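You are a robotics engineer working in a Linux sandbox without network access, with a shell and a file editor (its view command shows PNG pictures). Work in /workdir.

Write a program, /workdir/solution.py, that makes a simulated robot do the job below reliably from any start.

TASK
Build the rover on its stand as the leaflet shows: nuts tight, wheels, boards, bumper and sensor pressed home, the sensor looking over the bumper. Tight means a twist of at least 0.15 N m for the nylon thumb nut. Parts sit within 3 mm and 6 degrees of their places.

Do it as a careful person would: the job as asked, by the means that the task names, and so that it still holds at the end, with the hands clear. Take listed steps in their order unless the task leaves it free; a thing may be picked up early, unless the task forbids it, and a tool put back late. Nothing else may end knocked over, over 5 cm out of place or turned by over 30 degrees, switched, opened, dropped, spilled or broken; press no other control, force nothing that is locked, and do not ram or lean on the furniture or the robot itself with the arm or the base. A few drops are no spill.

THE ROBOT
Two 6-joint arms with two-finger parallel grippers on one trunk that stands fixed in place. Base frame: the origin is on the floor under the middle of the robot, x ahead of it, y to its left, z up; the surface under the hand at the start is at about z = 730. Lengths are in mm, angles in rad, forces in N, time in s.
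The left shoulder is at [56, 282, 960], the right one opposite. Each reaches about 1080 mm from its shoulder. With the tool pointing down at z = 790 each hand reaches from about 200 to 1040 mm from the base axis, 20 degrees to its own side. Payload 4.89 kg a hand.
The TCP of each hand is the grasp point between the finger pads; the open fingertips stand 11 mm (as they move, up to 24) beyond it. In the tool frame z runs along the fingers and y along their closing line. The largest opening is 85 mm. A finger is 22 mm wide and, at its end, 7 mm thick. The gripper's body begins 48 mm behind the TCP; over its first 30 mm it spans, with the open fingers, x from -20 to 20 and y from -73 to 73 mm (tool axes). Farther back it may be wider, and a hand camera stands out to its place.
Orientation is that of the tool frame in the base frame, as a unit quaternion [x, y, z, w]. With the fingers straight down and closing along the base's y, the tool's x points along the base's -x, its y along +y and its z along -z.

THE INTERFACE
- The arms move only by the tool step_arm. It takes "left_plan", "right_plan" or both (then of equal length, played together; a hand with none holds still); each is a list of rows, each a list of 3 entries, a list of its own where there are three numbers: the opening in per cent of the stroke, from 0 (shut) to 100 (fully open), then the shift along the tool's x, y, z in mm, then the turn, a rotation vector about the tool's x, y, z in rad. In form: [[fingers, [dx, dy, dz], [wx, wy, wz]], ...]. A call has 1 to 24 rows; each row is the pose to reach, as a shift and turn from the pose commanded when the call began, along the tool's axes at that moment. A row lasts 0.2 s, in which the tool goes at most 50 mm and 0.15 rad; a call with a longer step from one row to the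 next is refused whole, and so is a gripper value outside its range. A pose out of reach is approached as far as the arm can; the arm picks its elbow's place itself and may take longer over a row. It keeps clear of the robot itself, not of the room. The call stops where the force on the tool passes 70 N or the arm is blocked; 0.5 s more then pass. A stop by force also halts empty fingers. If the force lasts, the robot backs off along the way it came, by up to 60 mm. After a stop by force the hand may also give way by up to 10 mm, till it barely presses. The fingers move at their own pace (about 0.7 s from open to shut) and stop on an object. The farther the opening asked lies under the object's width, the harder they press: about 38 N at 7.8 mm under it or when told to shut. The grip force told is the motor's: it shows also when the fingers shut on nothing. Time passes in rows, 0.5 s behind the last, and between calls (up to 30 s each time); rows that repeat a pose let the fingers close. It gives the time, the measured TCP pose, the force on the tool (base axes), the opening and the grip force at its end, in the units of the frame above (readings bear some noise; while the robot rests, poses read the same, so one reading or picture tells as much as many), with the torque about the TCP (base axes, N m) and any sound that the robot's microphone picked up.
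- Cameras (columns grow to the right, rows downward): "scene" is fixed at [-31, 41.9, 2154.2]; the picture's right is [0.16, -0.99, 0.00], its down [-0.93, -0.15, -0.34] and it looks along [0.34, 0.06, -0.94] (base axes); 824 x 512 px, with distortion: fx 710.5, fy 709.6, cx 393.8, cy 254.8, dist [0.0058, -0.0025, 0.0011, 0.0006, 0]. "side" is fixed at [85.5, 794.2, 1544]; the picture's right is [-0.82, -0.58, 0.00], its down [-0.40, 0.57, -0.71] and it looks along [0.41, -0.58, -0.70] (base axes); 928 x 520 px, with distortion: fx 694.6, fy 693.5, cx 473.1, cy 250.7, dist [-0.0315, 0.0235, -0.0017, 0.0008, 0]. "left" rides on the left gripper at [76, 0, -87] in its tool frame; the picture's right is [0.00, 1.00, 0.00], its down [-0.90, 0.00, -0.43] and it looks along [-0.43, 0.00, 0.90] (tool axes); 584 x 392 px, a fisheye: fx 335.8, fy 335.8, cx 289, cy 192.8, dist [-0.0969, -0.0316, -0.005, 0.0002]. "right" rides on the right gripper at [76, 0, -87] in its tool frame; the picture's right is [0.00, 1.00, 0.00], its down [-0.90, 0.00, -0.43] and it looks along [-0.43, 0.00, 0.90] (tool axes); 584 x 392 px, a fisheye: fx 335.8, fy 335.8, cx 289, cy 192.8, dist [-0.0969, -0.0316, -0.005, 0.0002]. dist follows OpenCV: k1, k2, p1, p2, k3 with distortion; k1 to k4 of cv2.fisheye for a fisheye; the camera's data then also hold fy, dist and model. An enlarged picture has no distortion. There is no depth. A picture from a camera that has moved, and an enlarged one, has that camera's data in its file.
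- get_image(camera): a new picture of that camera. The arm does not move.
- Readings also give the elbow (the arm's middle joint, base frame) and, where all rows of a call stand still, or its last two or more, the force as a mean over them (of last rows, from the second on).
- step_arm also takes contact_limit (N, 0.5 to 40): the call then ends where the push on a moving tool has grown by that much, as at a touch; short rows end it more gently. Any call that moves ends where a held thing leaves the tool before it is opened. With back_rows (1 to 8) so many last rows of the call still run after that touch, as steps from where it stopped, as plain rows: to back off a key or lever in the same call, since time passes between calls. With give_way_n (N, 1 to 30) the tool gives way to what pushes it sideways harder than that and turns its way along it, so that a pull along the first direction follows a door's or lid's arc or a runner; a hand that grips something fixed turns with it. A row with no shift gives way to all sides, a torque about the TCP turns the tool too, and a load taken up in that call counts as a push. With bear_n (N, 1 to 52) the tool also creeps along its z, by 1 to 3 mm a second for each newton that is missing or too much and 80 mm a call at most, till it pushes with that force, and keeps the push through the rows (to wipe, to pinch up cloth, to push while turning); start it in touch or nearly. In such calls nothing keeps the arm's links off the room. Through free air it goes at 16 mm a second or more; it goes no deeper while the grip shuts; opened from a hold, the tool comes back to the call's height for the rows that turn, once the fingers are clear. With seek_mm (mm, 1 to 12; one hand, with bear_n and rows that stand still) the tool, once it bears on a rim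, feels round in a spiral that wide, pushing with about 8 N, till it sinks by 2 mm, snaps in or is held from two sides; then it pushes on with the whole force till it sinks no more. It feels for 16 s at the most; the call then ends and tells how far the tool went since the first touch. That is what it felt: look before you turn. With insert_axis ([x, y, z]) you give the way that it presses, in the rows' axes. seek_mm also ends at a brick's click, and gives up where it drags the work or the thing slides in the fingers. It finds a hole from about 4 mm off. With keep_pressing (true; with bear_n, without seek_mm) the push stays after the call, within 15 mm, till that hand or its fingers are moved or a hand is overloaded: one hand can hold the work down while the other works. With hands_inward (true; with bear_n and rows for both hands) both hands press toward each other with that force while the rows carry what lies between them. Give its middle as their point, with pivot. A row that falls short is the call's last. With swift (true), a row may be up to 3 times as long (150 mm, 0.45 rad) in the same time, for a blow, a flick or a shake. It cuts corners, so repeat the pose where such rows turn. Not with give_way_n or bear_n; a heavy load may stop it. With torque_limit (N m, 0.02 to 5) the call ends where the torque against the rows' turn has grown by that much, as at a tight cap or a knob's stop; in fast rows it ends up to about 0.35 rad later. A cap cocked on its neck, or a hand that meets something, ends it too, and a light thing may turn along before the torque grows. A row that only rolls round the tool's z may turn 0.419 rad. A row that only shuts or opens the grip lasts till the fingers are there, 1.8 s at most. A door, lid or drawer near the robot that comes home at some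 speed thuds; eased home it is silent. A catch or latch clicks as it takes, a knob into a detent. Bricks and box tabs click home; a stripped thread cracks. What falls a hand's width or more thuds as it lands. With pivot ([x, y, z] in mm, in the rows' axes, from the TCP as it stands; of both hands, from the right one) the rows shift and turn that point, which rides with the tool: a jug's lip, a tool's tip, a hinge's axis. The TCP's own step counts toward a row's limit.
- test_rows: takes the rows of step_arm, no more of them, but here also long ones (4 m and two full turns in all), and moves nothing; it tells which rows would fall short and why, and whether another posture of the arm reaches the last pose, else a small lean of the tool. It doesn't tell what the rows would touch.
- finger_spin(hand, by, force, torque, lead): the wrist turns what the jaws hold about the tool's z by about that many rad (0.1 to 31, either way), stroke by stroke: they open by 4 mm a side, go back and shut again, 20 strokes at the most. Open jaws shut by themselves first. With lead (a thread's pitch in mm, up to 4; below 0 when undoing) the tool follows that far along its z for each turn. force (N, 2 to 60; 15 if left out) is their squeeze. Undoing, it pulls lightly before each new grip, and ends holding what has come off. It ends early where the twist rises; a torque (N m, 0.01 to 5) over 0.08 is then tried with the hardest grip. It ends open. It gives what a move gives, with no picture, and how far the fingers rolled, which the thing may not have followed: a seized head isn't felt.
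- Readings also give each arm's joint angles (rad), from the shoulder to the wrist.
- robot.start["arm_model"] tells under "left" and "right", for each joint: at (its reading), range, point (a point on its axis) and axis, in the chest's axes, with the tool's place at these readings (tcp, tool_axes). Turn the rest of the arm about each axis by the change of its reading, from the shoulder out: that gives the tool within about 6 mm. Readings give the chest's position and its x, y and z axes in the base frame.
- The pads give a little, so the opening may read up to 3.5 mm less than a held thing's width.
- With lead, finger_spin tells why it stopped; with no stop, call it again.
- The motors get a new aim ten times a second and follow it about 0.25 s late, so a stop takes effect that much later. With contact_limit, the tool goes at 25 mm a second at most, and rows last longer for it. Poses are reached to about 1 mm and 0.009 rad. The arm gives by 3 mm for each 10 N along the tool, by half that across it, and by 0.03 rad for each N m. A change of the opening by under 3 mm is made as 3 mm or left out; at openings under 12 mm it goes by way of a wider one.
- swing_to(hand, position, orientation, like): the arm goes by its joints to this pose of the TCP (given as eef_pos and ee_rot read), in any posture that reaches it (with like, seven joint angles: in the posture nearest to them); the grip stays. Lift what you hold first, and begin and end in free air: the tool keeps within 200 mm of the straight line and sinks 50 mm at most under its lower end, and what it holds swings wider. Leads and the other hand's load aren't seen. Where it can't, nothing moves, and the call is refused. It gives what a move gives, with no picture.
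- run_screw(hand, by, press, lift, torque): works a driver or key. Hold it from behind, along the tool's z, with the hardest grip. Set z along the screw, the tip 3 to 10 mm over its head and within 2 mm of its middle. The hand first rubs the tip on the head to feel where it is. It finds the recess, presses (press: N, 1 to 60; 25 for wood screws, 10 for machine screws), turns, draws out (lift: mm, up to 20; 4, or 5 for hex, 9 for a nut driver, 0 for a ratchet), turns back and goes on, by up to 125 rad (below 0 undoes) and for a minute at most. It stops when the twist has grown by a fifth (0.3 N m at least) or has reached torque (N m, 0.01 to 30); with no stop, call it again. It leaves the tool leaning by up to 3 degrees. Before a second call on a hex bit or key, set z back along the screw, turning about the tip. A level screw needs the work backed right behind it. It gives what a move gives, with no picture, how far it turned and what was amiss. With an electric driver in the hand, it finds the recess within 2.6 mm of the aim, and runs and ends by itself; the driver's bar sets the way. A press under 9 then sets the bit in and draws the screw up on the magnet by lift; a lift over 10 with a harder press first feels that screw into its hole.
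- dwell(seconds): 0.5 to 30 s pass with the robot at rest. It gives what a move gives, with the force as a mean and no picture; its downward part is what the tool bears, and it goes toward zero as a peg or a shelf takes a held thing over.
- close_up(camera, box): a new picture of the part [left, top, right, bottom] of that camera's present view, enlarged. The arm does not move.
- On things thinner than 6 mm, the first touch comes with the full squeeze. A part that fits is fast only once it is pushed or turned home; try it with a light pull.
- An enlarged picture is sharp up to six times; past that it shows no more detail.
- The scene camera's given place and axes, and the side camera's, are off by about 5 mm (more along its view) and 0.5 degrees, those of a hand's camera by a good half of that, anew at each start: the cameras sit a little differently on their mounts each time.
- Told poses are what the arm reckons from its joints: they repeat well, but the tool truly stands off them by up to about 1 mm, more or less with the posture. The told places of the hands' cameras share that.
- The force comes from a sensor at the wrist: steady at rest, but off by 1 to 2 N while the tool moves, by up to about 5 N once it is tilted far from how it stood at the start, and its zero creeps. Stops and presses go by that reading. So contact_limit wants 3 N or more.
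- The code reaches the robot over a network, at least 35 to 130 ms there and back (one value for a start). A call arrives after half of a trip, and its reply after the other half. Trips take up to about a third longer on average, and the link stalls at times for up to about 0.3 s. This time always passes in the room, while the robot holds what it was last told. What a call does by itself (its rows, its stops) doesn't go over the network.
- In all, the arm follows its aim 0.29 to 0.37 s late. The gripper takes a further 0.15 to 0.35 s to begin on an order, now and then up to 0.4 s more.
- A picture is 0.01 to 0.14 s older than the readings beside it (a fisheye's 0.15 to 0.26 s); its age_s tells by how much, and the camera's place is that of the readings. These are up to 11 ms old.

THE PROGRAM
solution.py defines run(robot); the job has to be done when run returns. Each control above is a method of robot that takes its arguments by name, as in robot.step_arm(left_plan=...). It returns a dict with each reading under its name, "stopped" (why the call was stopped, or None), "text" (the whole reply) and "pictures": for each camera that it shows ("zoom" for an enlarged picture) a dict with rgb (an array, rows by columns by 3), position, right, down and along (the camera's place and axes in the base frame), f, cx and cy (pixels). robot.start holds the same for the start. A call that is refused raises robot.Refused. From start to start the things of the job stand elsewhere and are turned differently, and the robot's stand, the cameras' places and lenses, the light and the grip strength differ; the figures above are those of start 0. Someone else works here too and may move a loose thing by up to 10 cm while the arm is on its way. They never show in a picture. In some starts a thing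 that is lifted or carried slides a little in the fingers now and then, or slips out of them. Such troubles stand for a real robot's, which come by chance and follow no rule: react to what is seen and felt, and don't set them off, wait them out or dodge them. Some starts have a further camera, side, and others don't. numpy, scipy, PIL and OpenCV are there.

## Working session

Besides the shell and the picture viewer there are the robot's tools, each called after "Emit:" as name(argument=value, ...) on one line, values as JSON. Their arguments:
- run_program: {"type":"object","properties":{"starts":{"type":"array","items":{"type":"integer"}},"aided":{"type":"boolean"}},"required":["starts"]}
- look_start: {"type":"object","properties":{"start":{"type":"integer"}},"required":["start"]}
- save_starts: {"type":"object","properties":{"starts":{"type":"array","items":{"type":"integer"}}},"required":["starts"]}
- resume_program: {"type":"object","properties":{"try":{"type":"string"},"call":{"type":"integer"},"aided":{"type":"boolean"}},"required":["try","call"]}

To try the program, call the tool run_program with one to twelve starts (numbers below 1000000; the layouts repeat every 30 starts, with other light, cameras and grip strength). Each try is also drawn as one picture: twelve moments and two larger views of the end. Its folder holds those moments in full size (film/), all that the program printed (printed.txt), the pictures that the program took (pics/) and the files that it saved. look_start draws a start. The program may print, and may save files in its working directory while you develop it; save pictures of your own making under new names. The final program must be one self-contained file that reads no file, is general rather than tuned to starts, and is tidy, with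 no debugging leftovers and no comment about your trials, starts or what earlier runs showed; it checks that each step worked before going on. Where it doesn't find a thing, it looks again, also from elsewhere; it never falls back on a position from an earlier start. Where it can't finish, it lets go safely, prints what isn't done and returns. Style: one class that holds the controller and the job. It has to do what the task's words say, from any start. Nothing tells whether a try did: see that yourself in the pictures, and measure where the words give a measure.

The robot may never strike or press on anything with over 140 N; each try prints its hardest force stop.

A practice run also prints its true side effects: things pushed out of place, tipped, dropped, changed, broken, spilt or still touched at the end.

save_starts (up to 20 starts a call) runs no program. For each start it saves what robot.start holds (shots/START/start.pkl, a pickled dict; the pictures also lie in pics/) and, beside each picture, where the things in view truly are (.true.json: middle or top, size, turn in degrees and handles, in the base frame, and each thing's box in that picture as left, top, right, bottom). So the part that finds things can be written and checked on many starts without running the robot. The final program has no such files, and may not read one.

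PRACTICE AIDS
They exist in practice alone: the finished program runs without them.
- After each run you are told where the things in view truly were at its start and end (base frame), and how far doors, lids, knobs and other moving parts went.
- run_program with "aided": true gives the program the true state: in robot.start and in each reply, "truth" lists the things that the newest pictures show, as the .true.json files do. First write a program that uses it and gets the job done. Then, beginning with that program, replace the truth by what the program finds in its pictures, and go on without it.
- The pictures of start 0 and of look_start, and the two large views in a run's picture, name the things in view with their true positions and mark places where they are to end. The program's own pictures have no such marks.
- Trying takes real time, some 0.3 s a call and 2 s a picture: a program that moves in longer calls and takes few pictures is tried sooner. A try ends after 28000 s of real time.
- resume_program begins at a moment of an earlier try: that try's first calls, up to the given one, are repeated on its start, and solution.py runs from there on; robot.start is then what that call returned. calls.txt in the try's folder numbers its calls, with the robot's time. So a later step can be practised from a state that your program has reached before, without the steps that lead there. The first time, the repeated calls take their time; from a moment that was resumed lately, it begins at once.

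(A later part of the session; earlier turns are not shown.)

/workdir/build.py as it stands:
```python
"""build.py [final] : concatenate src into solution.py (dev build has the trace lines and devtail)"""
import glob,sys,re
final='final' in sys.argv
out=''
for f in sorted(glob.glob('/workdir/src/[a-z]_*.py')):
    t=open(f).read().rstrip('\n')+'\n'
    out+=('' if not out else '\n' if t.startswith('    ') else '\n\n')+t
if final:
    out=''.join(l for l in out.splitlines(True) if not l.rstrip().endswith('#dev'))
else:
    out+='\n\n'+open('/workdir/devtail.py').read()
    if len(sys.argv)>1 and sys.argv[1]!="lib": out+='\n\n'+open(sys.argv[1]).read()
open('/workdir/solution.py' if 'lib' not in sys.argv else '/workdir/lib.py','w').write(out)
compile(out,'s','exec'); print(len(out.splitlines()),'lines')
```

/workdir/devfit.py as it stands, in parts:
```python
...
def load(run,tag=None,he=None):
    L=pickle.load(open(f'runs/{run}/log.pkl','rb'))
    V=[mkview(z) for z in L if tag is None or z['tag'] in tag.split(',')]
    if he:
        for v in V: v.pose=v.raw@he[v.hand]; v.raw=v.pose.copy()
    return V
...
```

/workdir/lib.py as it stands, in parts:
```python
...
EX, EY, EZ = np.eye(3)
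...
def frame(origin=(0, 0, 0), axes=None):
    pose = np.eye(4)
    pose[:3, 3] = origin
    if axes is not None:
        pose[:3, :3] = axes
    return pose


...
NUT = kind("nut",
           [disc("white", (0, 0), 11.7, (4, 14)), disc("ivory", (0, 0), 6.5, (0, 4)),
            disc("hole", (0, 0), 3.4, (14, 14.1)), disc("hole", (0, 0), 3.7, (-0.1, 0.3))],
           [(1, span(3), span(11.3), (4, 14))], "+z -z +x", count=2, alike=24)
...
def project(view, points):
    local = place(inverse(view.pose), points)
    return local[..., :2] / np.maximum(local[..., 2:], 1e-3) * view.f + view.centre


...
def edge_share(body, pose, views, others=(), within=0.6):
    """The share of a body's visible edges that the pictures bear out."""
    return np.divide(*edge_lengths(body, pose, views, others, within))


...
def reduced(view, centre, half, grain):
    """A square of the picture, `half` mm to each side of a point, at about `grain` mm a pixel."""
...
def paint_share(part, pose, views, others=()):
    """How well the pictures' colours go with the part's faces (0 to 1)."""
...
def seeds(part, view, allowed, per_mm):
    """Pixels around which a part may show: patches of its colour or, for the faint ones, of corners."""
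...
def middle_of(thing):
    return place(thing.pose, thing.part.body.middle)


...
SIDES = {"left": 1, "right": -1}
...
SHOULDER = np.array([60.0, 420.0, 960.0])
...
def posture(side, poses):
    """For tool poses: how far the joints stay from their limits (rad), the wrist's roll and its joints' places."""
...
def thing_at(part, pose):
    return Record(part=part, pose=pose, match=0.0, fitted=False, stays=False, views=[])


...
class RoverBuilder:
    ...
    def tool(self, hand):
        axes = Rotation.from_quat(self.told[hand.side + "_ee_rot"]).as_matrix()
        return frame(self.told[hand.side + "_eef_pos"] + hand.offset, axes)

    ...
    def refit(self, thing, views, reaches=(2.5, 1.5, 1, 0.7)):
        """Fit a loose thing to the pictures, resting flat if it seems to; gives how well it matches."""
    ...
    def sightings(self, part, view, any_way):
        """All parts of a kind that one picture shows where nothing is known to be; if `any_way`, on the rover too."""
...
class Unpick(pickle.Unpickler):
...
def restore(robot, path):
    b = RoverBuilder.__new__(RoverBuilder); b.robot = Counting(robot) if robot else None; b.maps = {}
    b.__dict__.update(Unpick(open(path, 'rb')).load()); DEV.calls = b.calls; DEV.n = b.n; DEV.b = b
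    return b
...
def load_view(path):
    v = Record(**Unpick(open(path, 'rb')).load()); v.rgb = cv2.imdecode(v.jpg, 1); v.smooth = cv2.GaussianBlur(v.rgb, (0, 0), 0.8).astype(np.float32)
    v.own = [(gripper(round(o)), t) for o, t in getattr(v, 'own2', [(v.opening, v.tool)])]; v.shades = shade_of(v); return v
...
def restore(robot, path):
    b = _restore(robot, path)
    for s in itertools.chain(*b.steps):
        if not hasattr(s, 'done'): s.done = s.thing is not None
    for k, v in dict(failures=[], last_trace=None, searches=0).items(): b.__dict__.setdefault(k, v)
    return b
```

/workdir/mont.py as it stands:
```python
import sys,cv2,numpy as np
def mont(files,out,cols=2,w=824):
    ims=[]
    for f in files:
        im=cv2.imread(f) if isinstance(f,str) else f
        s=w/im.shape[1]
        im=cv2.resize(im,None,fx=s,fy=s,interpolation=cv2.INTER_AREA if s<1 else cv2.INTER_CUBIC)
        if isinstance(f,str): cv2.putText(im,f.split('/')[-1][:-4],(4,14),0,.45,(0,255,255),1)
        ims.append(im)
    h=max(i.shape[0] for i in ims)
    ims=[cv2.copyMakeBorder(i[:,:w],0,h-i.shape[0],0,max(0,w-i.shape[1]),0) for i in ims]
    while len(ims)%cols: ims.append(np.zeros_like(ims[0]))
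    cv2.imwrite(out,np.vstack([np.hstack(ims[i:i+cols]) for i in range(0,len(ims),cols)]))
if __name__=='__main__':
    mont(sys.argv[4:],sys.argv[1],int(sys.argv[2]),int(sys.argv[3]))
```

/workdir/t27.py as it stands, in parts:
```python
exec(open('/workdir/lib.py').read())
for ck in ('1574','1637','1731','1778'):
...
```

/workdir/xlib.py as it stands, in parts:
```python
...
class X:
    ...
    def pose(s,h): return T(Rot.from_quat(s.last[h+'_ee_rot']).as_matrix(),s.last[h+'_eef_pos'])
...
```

```bash
cd /workdir; grep -n -B7 -A16 "steps farther" runs/030_start37/trace.txt | cut -c1-190 | head -60; grep -E "stock|found|gone|TROUBLE" runs/030_start37/trace.txt | cut -c1-150
```

```text
188-[414 860] rover 0.71 [-0.23  0.26 -0.07  0.03  0.01  0.06]
189-[414 860] check deck [0.96 0.94 0.94] [ 0.01  0.12 -0.4  -0.09  0.13  0.25]
190-[414 860] CHECKPOINT move cpu 175 wall 1162
191-[423 879] reconsider nut [0.72 0.18 0.71 0.7  0.71 0.72 0.7  0.27 0.72] [ 88. -79.  87.  85.  89.  89.  85.  -8.  90.] [ 0.32  0.72  3.93 -1.82 -1.57 -5.35] tilt 39.83
192-[423 879] PLAN nut right cost 2.97 w 22.60 room 4.00 at [384. 374. 740.] z [ 0.56 -0.31 -0.77] tip [-5.   0.   8.5] spot 4.00 [520.  86. 801.] [-0.  0. -1.]
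193-[426 890] STOP None [124.94  18.16]
194-[428 891] hover nut 0.67 0.87 [ 0.17 -0.04  0.12 -0.3  -1.12  0.24]
195:[430 892] TROUBLE row 1 steps farther than a row can; nothing moved Traceback (most recent call last):
196-  File "solution.py", line 2355, in attempt
197-    action(*arguments)
198-    ~~~~~~^^^^^^^^^^^^
199-  File "solution.py", line 2228, in advance
200-    if not self.carry_out(self.plan([thing], spots)) and not self.free(thing):
201-           ~~~~~~~~~~~~~~^^^^^^^^^^^^^^^^^^^^^^^^^^^
202-  File "solution.py", line 2235, in carry_out
203-    self.pick(plan)
204-    ~~~~~~~~~^^^^^^
205-  File "solution.py", line 1827, in pick
206-    self.take(plan)
207-    ~~~~~~~~~^^^^^^
208-  File "solution.py", line 1839, in take
209-    self.move(hand, self.aimed(hand, thing.pose @ plan.grasp), stride=5, contact_limit=8)
210-    ~~~~~~~~~^^^^^^^^^^^^^^^^^^^^^^^^^^^^^^^^^^^^^^^^^^^^^^^^^^^^^^^^^^^^^^^^^^^^^^^^^^^^
211-  File "solution.py", line 1167, in move
--
220-  File "solution.py", line 2475, in call
221-    r = getattr(s.robot, name)(**k)
224-           ~~~~~~~~~~~~^^
227:Refused: row 1 steps farther than a row can; nothing moved
228-
229-[430 892] CHECKPOINT move cpu 180 wall 1195
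230-[433 896] CHECKPOINT move cpu 180 wall 1197
231-[443 914] reconsider nut [0.65 0.38 0.66 0.35 0.65 0.63 0.66 0.67 0.27] [ 74.  26.  77.  10.  76.  70.  76.  80. -10.] [  -0.1     0.15    0.41   84.77  -46.1  -112.11] tilt 40.41
232-[443 914] PLAN nut right cost 3.01 w 22.60 room 2.00 at [384. 374. 741.] z [ 0.57 -0.31 -0.76] tip [-5.  0.  7.] spot 4.00 [520.  86. 801.] [-0.  0. -1.]
233-[446 924] STOP None [126.69   8.8 ]
234-[448 925] hover nut 0.57 0.75 [ 0.03 -0.26 -0.35 -0.98 -0.62 -0.49]
235:[450 927] TROUBLE row 1 steps farther than a row can; nothing moved Traceback (most recent call last):
236-  File "solution.py", line 2355, in attempt
237-    action(*arguments)
238-    ~~~~~~^^^^^^^^^^^^
239-  File "solution.py", line 2228, in advance
240-    if not self.carry_out(self.plan([thing], spots)) and not self.free(thing):
241-           ~~~~~~~~~~~~~~^^^^^^^^^^^^^^^^^^^^^^^^^^^
242-  File "solution.py", line 2235, in carry_out
243-    self.pick(plan)
244-    ~~~~~~~~~^^^^^^
245-  File "solution.py", line 1827, in pick
246-    self.take(plan)
247-    ~~~~~~~~~^^^^^^
248-  File "solution.py", line 1839, in take
249-    self.move(hand, self.aimed(hand, thing.pose @ plan.grasp), stride=5, contact_limit=8)
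250-    ~~~~~~~~~^^^^^^^^^^^^^^^^^^^^^^^^^^^^^^^^^^^^^^^^^^^^^^^^^^^^^^^^^^^^^^^^^^^^^^^^^^^^
251-  File "solution.py", line 1167, in move
--
260-  File "solution.py", line 2475, in call
261-    r = getattr(s.robot, name)(**k)
[77 137] stock [] [('cha', 0.0), ('nut', 0.57)]
[83 168] TROUBLE the battery isn't where it was 
[89 178] gone battery 0.00
[89 178] found battery 0.90 [ 474.67 -123.    751.27] up [ 0. -0.  1.]
[89 178] TROUBLE the battery has been moved 
[430 892] TROUBLE row 1 steps farther than a row can; nothing moved Traceback (most recent call last):
[450 927] TROUBLE row 1 steps farther than a row can; nothing moved Traceback (most recent call last):
[468 960] TROUBLE the nut isn't where it was 
[488 996] TROUBLE row 1 steps farther than a row can; nothing moved Traceback (most recent call last):
[506 1030] TROUBLE the nut isn't where it was 
[524 1065] TROUBLE the nut isn't where it was 
[545 1103] TROUBLE row 1 steps farther than a row can; nothing moved Traceback (most recent call last):
[565 1138] TROUBLE row 1 steps farther than a row can; nothing moved Traceback (most recent call last):
[583 1173] TROUBLE the nut isn't where it was 
[603 1208] TROUBLE row 1 steps farther than a row can; nothing moved Traceback (most recent call last):
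```

```bash
cd /workdir; python3 build.py lib; grep -E "STOP None|PLAN nut|hover nut|gripped" runs/030_start37/trace.txt | awk -F'[][ ]' '$2>=420 && $2<=640' | cut -c1-170; sed -n '424,432p' runs/030_start37/calls.txt | cut -c1-420; python3 sv.py 030_start36 572-579r,585r 3 450
```

```text
2519 lines
[423 879] PLAN nut right cost 2.97 w 22.60 room 4.00 at [384. 374. 740.] z [ 0.56 -0.31 -0.77] tip [-5.   0.   8.5] spot 4.00 [520.  86. 801.] [-0.  0. -1.]
[426 890] STOP None [124.94  18.16]
[428 891] hover nut 0.67 0.87 [ 0.17 -0.04  0.12 -0.3  -1.12  0.24]
[443 914] PLAN nut right cost 3.01 w 22.60 room 2.00 at [384. 374. 741.] z [ 0.57 -0.31 -0.76] tip [-5.  0.  7.] spot 4.00 [520.  86. 801.] [-0.  0. -1.]
[446 924] STOP None [126.69   8.8 ]
[448 925] hover nut 0.57 0.75 [ 0.03 -0.26 -0.35 -0.98 -0.62 -0.49]
[463 948] PLAN nut right cost 3.40 w 22.60 room 4.00 at [384. 373. 740.] z [ 0.58 -0.31 -0.75] tip [-0.  0. 10.] spot 4.00 [520.  86. 801.] [-0.  0. -1.]
[466 959] STOP None [135.11  23.18]
[468 960] hover nut 0.72 0.00 [-0.   -0.   -0.16  0.    0.01 -0.01]
[481 982] PLAN nut right cost 3.12 w 22.60 room 2.00 at [384. 374. 741.] z [ 0.58 -0.31 -0.75] tip [0.  0.  8.5] spot 4.00 [520.  86. 801.] [-0.  0. -1.]
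[484 994] STOP None [132.15   6.99]
[486 995] hover nut 0.55 0.67 [-0.01 -0.1  -0.37 -0.54 -0.31 -0.29]
[501 1018] PLAN nut right cost 4.10 w 22.60 room 1.00 at [384. 374. 741.] z [ 0.58 -0.32 -0.75] tip [-5.   0.   8.5] spot 4.00 [520.  86. 801.] [-0.  0. -1.]
[504 1029] STOP None [142.95  12.65]
[506 1030] hover nut 0.71 0.00 [-0.02  0.   -0.01  0.03  0.04  0.  ]
[519 1052] PLAN nut right cost 4.08 w 22.60 room 1.00 at [384. 374. 740.] z [ 0.58 -0.31 -0.75] tip [-5.   0.   8.5] spot 4.00 [520.  86. 801.] [-0.  0. -1.]
[522 1064] STOP None [138.43  27.85]
[524 1065] hover nut 0.71 0.00 [ 0.01 -0.01  0.01 -0.01 -0.08  0.03]
[538 1089] PLAN nut right cost 3.96 w 22.60 room 1.00 at [384. 374. 740.] z [ 0.56 -0.31 -0.77] tip [-5.   0.   8.5] spot 4.00 [520.  86. 801.] [-0.  0. -1.]
[541 1100] STOP None [133.72   5.62]
[543 1102] hover nut 0.56 0.72 [ 0.29 -0.37 -0.11 -1.6  -1.89 -0.42]
[558 1125] PLAN nut right cost 4.50 w 22.60 room 2.00 at [384. 374. 741.] z [ 0.57 -0.31 -0.76] tip [-5.  0.  7.] spot 4.00 [520.  86. 801.] [-0.  0. -1.]
[561 1136] STOP None [126.23  18.74]
[563 1137] hover nut 0.61 0.73 [ 0.3  -0.09  0.14 -0.61 -1.64  0.22]
[578 1160] PLAN nut right cost 4.89 w 22.60 room 4.00 at [384. 374. 741.] z [ 0.58 -0.31 -0.75] tip [-0.  0. 10.] spot 4.00 [520.  86. 801.] [-0.  0. -1.]
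[581 1172] STOP None [135.   23.3]
[583 1173] hover nut 0.69 0.00 [ 0.07 -0.04  0.09 -0.15 -0.38  0.04]
[596 1195] PLAN nut right cost 4.92 w 22.60 room 4.00 at [384. 374. 741.] z [ 0.58 -0.31 -0.75] tip [-0.  0. 10.] spot 4.00 [520.  86. 801.] [-0.  0. -1.]
[599 1206] STOP None [135.69   7.22]
[601 1207] hover nut 0.61 0.74 [-0.13 -0.15 -0.38 -0.55  0.38 -0.58]
[616 1233] PLAN nut right cost 1.61 w 22.60 room 4.00 at [384. 374. 740.] z [ 0.31  0.09 -0.95] tip [-0.58  0.    7.99] shift 4.00 [ 552. -148.  741.] [-0.5   0.   -0.87]
[621 1247] hover nut 0.67 0.88 [-0.04 -0.   -0.45 -0.25 -0.14 -0.13]
[623 1252] gripped 22.40 22.60 36.00 [0.1, -0.6, 0.8]
424 883.6 s step_arm
425 887.0 s step_arm
426 889.7 s step_arm
427 890.8 s dwell
428 890.8 s close_up
429 892.0 s step_arm
430 893.1 s dwell
431 894.2 s dwell
432 895.7 s step_arm
```

View /workdir/v/a.png

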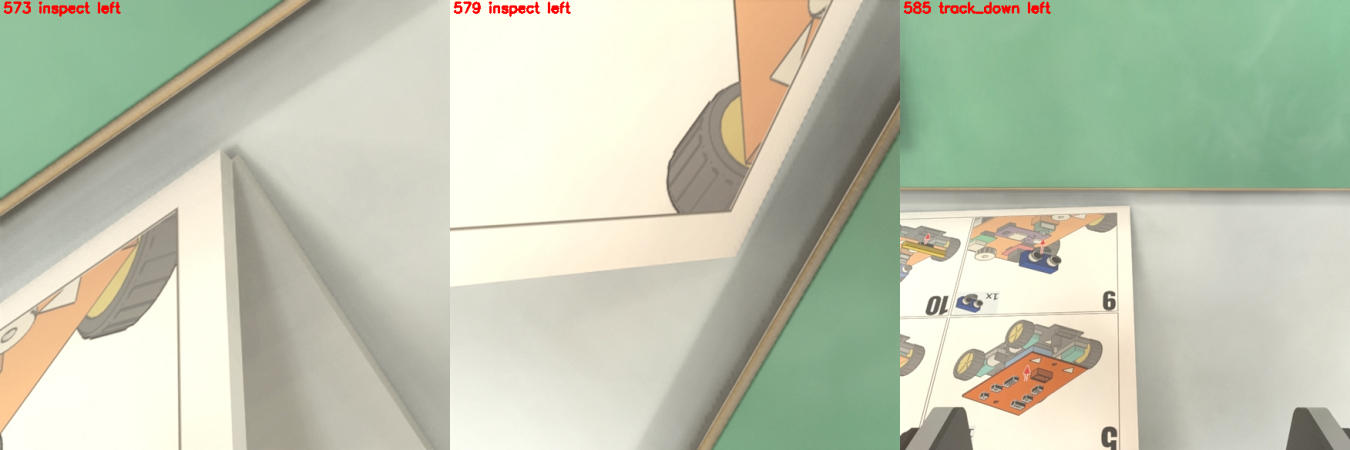

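```bash
cd /workdir; cat > t29.py <<'EOF'
import sys
exec(open('/workdir/lib.py').read())
import glob
from mont import mont
run,point,half=sys.argv[1],np.array(eval(sys.argv[2]),float),float(sys.argv[3])
lo,hi=(int(sys.argv[4]),int(sys.argv[5])) if len(sys.argv)>4 else (0,9999)
ims=[]
for f in sorted(glob.glob(f'/workdir/runs/{run}/views/*.pkl')):
    n=int(f[-8:-4])
    if not lo<=n<=hi: continue
    d=Record(**Unpick(open(f,'rb')).load())
    p=project(d,point)
    if np.all((p>10)&(p<574)):
        v=load_view(f); s=reduced(v,point,half,2*half/160).smooth
        im=(255*(np.clip(s[:,:,::-1],0,255)/255)**(1/1.3)).astype(np.uint8).copy(); cv2.putText(im,str(n),(2,14),0,.5,(0,0,255),1); ims.append(im)
print(len(ims)); mont(ims[:40],'/workdir/v/a.png',min(8,len(ims)),160)
EOF
python3 t29.py 030_start36 "(440,-20,750)" 45; cp v/a.png v/b.png; python3 t29.py 030_start36 "(755,454,737)" 45; python3 -c "
import cv2,numpy as np
a,b=cv2.imread('/workdir/v/b.png'),cv2.imread('/workdir/v/a.png'); w=max(a.shape[1],b.shape[1])
cv2.imwrite('/workdir/v/a.png',np.vstack([np.pad(x,((0,6),(0,w-x.shape[1]),(0,0))) for x in (a,b)]))"; grep -E "servo" runs/030_start39/trace.txt | head -5 | cut -c1-180
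```

```text
6
16
[755 1581] gone servo 0.28
[755 1581] TROUBLE the servo has been moved 
[760 1587] found servo 0.54 [344.58  35.07 760.  ] up [ 0.05 -0.06  1.  ]
[769 1598] reconsider servo [0.59 0.27 0.49 0.59 0.49 0.59 0.49] [104. -19.  66. 104.  66. 104.  67.] [-1.64  0.45 -2.57  0.57  4.11  1.25] tilt 0.20
[769 1598] PLAN servo right cost 0.29 w 12.00 room 4.00 at [344.  35. 758.] z [ 0.  0. -1.] tip [-0.   0.  15.5] spot 4.00 [499.  37. 799.] [-0.  0. -1.]
```

View /workdir/v/a.png

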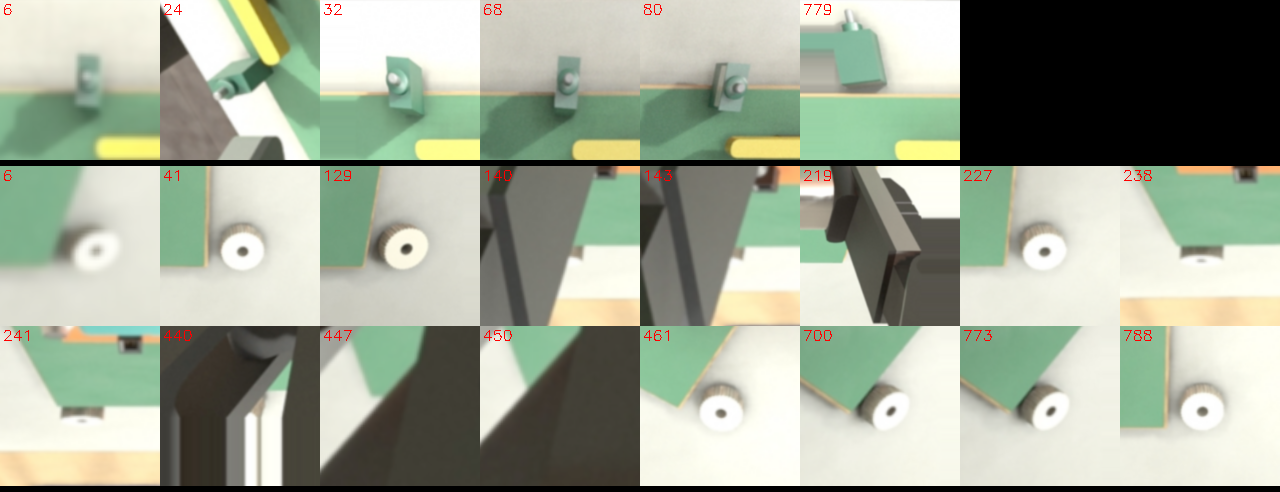

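```bash
cd /workdir; cat > t30.py <<'EOF'
exec(open('/workdir/lib.py').read())
b=restore(None,'/workdir/runs/030_start36/ck/0077.pkl')
b.things=[t for t in b.things if t.part is not NUT]
true=np.array([755,454,737.])
for n in (41,129,227,461,700,773,788):
    v=load_view(f'/workdir/runs/030_start36/views/{n:04d}.pkl')
    found=b.sightings(NUT,v,False)
    t=thing_at(NUT,frame(true-7*EZ)); b.refit(t,[v])
    rows,cols=np.indices(v.shades.shape)
    sd=seeds(NUT,v,np.ones_like(v.shades,bool),v.f/(v.pose[2,3]-741))
    print(n,[(middle_of(f).round(),round(float(f.match),2)) for f in found],'| true',middle_of(t).round(),round(float(t.match),2),round(edge_share(NUT.body,t.pose,[v]),2),round(float(paint_share(NUT,t.pose,[v])),2),'px',project(v,true).round(),'seeds',np.round(sd).tolist(),v.gain, v.rgb[tuple(project(v,true+[0,8,7]).astype(int)[::-1])])
EOF
python3 t30.py; python3 - <<'EOF'
import cv2,glob,numpy as np
fs=sorted(glob.glob('/workdir/runs/030_start36/film/*.png')); ims=[]
for f in fs:
    im=cv2.imread(f); c=cv2.resize(im[200:330,300:430],None,fx=1.6,fy=1.6); cv2.putText(c,f.split('_')[-1][:-4],(2,14),0,.5,(0,0,255),1); ims.append(c)
cv2.imwrite('/workdir/v/a.png',np.vstack([np.hstack(ims[:6]),np.hstack(ims[6:])]))
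EOF
```

```text
41 [(array([754., 455., 737.]), 0.47)] | true [754. 455. 737.] 0.47 0.62 0.71 px [354. 366.] seeds [[26.0, 406.0], [352.0, 364.0], [0.0, 442.0], [136.0, 366.0], [318.0, 386.0]] [0.62 0.65 0.7 ] [255 255 255]
129 [(array([754., 456., 736.]), 0.66)] | true [754. 455. 736.] 0.65 0.8 0.82 px [519. 332.] seeds [[74.0, 444.0], [516.0, 338.0], [132.0, 506.0], [170.0, 376.0], [36.0, 442.0]] [0.62 0.65 0.7 ] [254 249 224]
227 [] | true [754. 455. 737.] 0.42 0.58 0.69 px [422. 461.] seeds [[112.0, 502.0], [12.0, 538.0], [418.0, 458.0], [340.0, 280.0], [44.0, 516.0]] [0.62 0.65 0.7 ] [255 255 255]
461 [(array([637., 368., 748.]), 0.62)] | true [754. 454. 737.] 0.34 0.46 0.7 px [322. 510.] seeds [[16.0, 392.0], [320.0, 502.0], [290.0, 286.0], [92.0, 510.0], [502.0, 514.0]] [0.62 0.65 0.7 ] [255 255 255]
700 [] | true [754. 454. 737.] 0.34 0.51 0.63 px [535. 380.] seeds [[22.0, 524.0], [100.0, 304.0], [174.0, 400.0], [116.0, 518.0], [58.0, 298.0]] [0.62 0.65 0.7 ] [254 254 254]
773 [] | true [754. 454. 737.] 0.4 0.58 0.64 px [534. 381.] seeds [[20.0, 522.0], [98.0, 306.0], [174.0, 400.0], [116.0, 518.0], [56.0, 296.0]] [0.62 0.65 0.7 ] [255 255 255]
788 [] | true [754. 455. 737.] 0.41 0.54 0.71 px [354. 366.] seeds [[24.0, 408.0], [350.0, 362.0], [0.0, 442.0], [316.0, 384.0], [352.0, 322.0]] [0.62 0.65 0.7 ] [255 255 255]
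```

View /workdir/v/a.png

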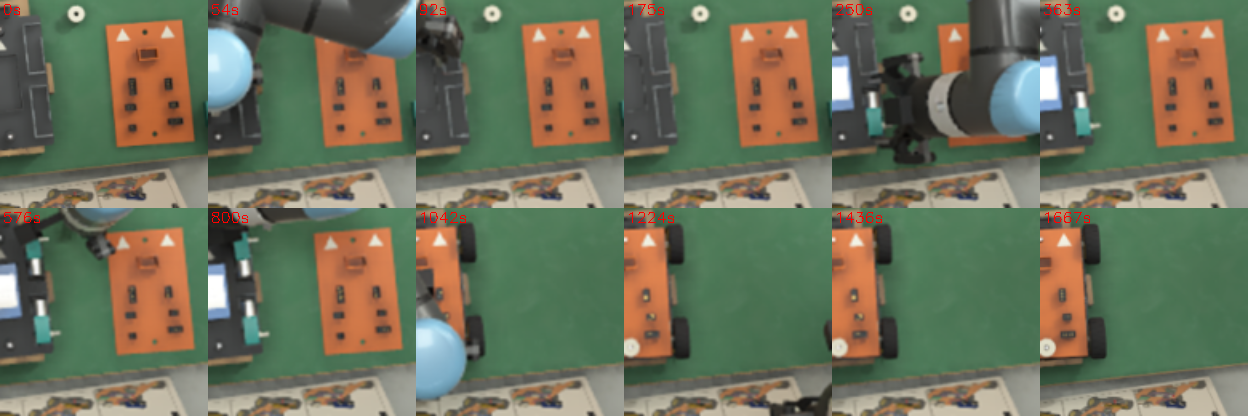

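```bash
cd /workdir; cat > t31.py <<'EOF'
exec(open('/workdir/lib.py').read())
import glob
def info(side,tool):
    r=posture(side,tool[None]); m=np.array([1,SIDES[side],1]); w=r.places[0,0]*m; k=r.places[0,1]*m
    d=w-SHOULDER; out=np.hypot(*d[:2]); h=np.degrees(np.arctan2(d[1],d[0])+np.arcsin(134/max(out,200)))
    return h,w,k,r.margin[0]
rows=[]
for f in glob.glob('/workdir/runs/0[23][0-9]_*/views/*.pkl'):
    d=Record(**Unpick(open(f,'rb')).load()); h,w,k,m=info(d.side,d.tool); rows.append((h,f[14:-4],d.side,w.round(),k.round(),round(m,2),d.why))
rows.sort(key=lambda r:r[0])
print(len(rows))
for r in rows[:28]: print(round(r[0],1),*r[1:])
print()
for n in (428,448,468,486,506):
    d=Record(**Unpick(open(f'/workdir/runs/030_start37/views/{n:04d}.pkl','rb')).load()); print(n,*info(d.side,d.tool),d.tool[:3,3],d.tool[:3,2])
EOF
python3 t31.py; grep -n "test_rows" -r runs/00*/printed.txt x*.py | head
```

```text
3916
-65.3 030_start37/views/0506 right [ 244. -301. 1048.] [ 202. -210. 1052.] 0.17 approach
-65.3 030_start36/views/0165 right [ 293. -408.  924.] [ 259. -333.  981.] 0.31 approach
-65.3 030_start37/views/0428 right [ 254. -323. 1046.] [ 213. -232. 1052.] 0.22 approach
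-65.2 030_start37/views/0468 right [ 255. -323. 1047.] [ 214. -233. 1052.] 0.23 approach
-65.2 030_start37/views/0583 right [ 256. -324. 1047.] [ 214. -233. 1051.] 0.23 approach
-65.2 030_start37/views/0448 right [ 253. -319. 1045.] [ 212. -228. 1050.] 0.22 approach
-65.2 030_start37/views/0486 right [ 257. -325. 1046.] [ 215. -235. 1050.] 0.23 approach
-65.2 030_start37/views/0563 right [ 254. -320. 1046.] [ 213. -230. 1051.] 0.22 approach
-65.2 030_start37/views/0524 right [ 261. -334. 1047.] [ 219. -243. 1051.] 0.25 approach
-65.2 030_start37/views/0543 right [ 263. -338. 1046.] [ 221. -247. 1051.] 0.26 approach
-65.2 030_start37/views/0601 right [ 255. -321. 1048.] [ 213. -231. 1051.] 0.23 approach
-64.8 025_start29/views/0222 right [ 291. -385. 1053.] [ 251. -300. 1018.] 0.41 pick
-63.5 030_start37/views/0621 right [ 291. -343. 1031.] [ 248. -256. 1008.] 0.41 approach
-62.1 025_start29/views/0607 right [ 353. -421. 1107.] [ 307. -334. 1122.] 0.13 inspect
-60.1 025_start29/views/0229 right [ 347. -348. 1185.] [ 298. -263. 1163.] 0.58 inspect
-60.1 025_start29/views/0219 right [ 349. -350. 1184.] [ 300. -265. 1161.] 0.57 inspect
-59.9 030_start40/views/0784 right [ 252. -180. 1008.] [ 202.  -93. 1007.] 0.21 approach
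-58.8 023_start26/views/0490 right [ 388. -379. 1107.] [ 337. -295. 1120.] 0.37 inspect
-58.8 025_start29/views/0614 right [ 386. -376. 1050.] [ 334. -291. 1050.] 0.48 pick
-57.5 025_start29/views/0604 right [ 373. -320. 1186.] [ 319. -237. 1174.] 0.66 inspect
-57.5 030_start37/views/1002 right [ 340. -269. 1111.] [ 287. -185. 1113.] 0.65 inspect
-56.9 025_start29/views/0233 right [ 422. -379. 1043.] [ 368. -297. 1028.] 0.37 pick
-55.1 023_start26/views/0487 right [ 423. -335. 1188.] [ 366. -253. 1187.] 0.44 inspect
-54.9 023_start26/views/0496 right [ 418. -323. 1050.] [ 361. -242. 1046.] 0.59 pick
-54.3 025_start28/views/0673 right [ 432. -327. 1157.] [ 376. -249. 1127.] 0.53 inspect
-54.3 030_start39/views/0538 right [ 382. -258. 1185.] [ 324. -177. 1190.] 0.86 inspect
-54.2 025_start28/views/0757 right [ 432. -326. 1155.] [ 377. -249. 1124.] 0.52 inspect
-54.2 025_start28/views/0703 right [ 432. -326. 1155.] [ 377. -249. 1124.] 0.52 inspect

428 -65.28645939765757 [ 254.28 -322.65 1045.87] [ 212.54 -231.96 1051.7 ] 0.22140536057027546 [373.3  255.03 846.3 ] [ 0.49 -0.28 -0.82]
448 -65.21922389050079 [ 253.38 -318.58 1045.32] [ 211.51 -227.87 1049.57] 0.21691383236687714 [375.   253.13 846.6 ] [ 0.5  -0.27 -0.82]
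468 -65.23883593610101 [ 255.35 -323.47 1047.1 ] [ 213.51 -232.76 1051.68] 0.22676366255960645 [377.5  257.13 849.  ] [ 0.5  -0.27 -0.82]
486 -65.21491361771747 [ 256.59 -325.39 1045.77] [ 214.71 -234.69 1050.19] 0.2329381635213963 [378.5  259.43 847.4 ] [ 0.5  -0.27 -0.82]
506 -65.30591745562452 [ 244.15 -301.23 1048.22] [ 202.41 -210.45 1052.33] 0.17074713509985842 [366.4  236.03 849.8 ] [ 0.51 -0.27 -0.82]
```

```bash
cd /workdir; ls; wc -l src/*; cat build.py; cat ed.py
```

```text
P_chassis.pkl
P_deck.pkl
__pycache__
boot.py
build.py
cases.pkl
colours.pkl
core.py
devfit.py
devmodels.py
devtail.py
devtruth.py
dv.py
e1.py
e30.py
e31.py
e32.py
e33.py
e34.py
e40.py
e41.py
ed.py
he0.pkl
he1.pkl
lib.py
mont.py
o1.txt
pics
runs
shots
solution.py
src
src_018
src_019
src_024
src_026
src_028
src_old
start0
survey0.py
sv.py
t1.py
t10.py
t11.py
t12.py
t2.py
t20.py
t21.py
t22.py
t23.py
t24.py
t25.py
t26.py
t27.py
t28.py
t29.py
t3.py
t30.py
t31.py
t4.py
t5.py
t6.py
t7.py
t8.py
t9.py
unused.py
v
x1.py
x2.py
x3.py
x4.py
x5.py
x6.py
x7.py
x8.py
xdrop.py
xlib.py
xside.py
   186 src/a_geom.py
   128 src/b_parts.py
   182 src/c_edges.py
   246 src/d_find.py
   104 src/e_arm.py
   172 src/f_grasp.py
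   200 src/g_arms.py
   195 src/h_look.py
   207 src/i_scan.py
   166 src/j_plan.py
   413 src/k_handle.py
   237 src/l_job.py
  2436 total
"""build.py [final] : concatenate src into solution.py (dev build has the trace lines and devtail)"""
import glob,sys,re
final='final' in sys.argv
out=''
for f in sorted(glob.glob('/workdir/src/[a-z]_*.py')):
    t=open(f).read().rstrip('\n')+'\n'
    out+=('' if not out else '\n' if t.startswith('    ') else '\n\n')+t
if final:
    out=''.join(l for l in out.splitlines(True) if not l.rstrip().endswith('#dev'))
else:
    out+='\n\n'+open('/workdir/devtail.py').read()
    if len(sys.argv)>1 and sys.argv[1]!="lib": out+='\n\n'+open(sys.argv[1]).read()
open('/workdir/solution.py' if 'lib' not in sys.argv else '/workdir/lib.py','w').write(out)
compile(out,'s','exec'); print(len(out.splitlines()),'lines')
import re,glob
def sub(f,a,b,n=1):
    p=glob.glob(f'/workdir/src/{f}*.py')[0]; t=open(p).read()
    assert t.count(a)>=1,(f,a[:60]); assert n==0 or t.count(a)==n,(f,a[:60],t.count(a))
    open(p,'w').write(t.replace(a,b))
def method(f,name,new):
    """replace a whole def (method or function) by new text"""
    p=glob.glob(f'/workdir/src/{f}*.py')[0]; t=open(p).read()
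    m=re.search(r'^( *)def '+name+r'\(',t,re.M); ind=m.group(1)
    e=re.search(r'\n+(?= {0,%d}\S)'%len(ind),t[m.end():])
    end=m.end()+e.start() if e else len(t.rstrip('\n'))
    new=new.strip('\n')
    open(p,'w').write(t[:m.start()]+new+t[end:] if new else t[:m.start()].rstrip('\n')+t[end:])
```

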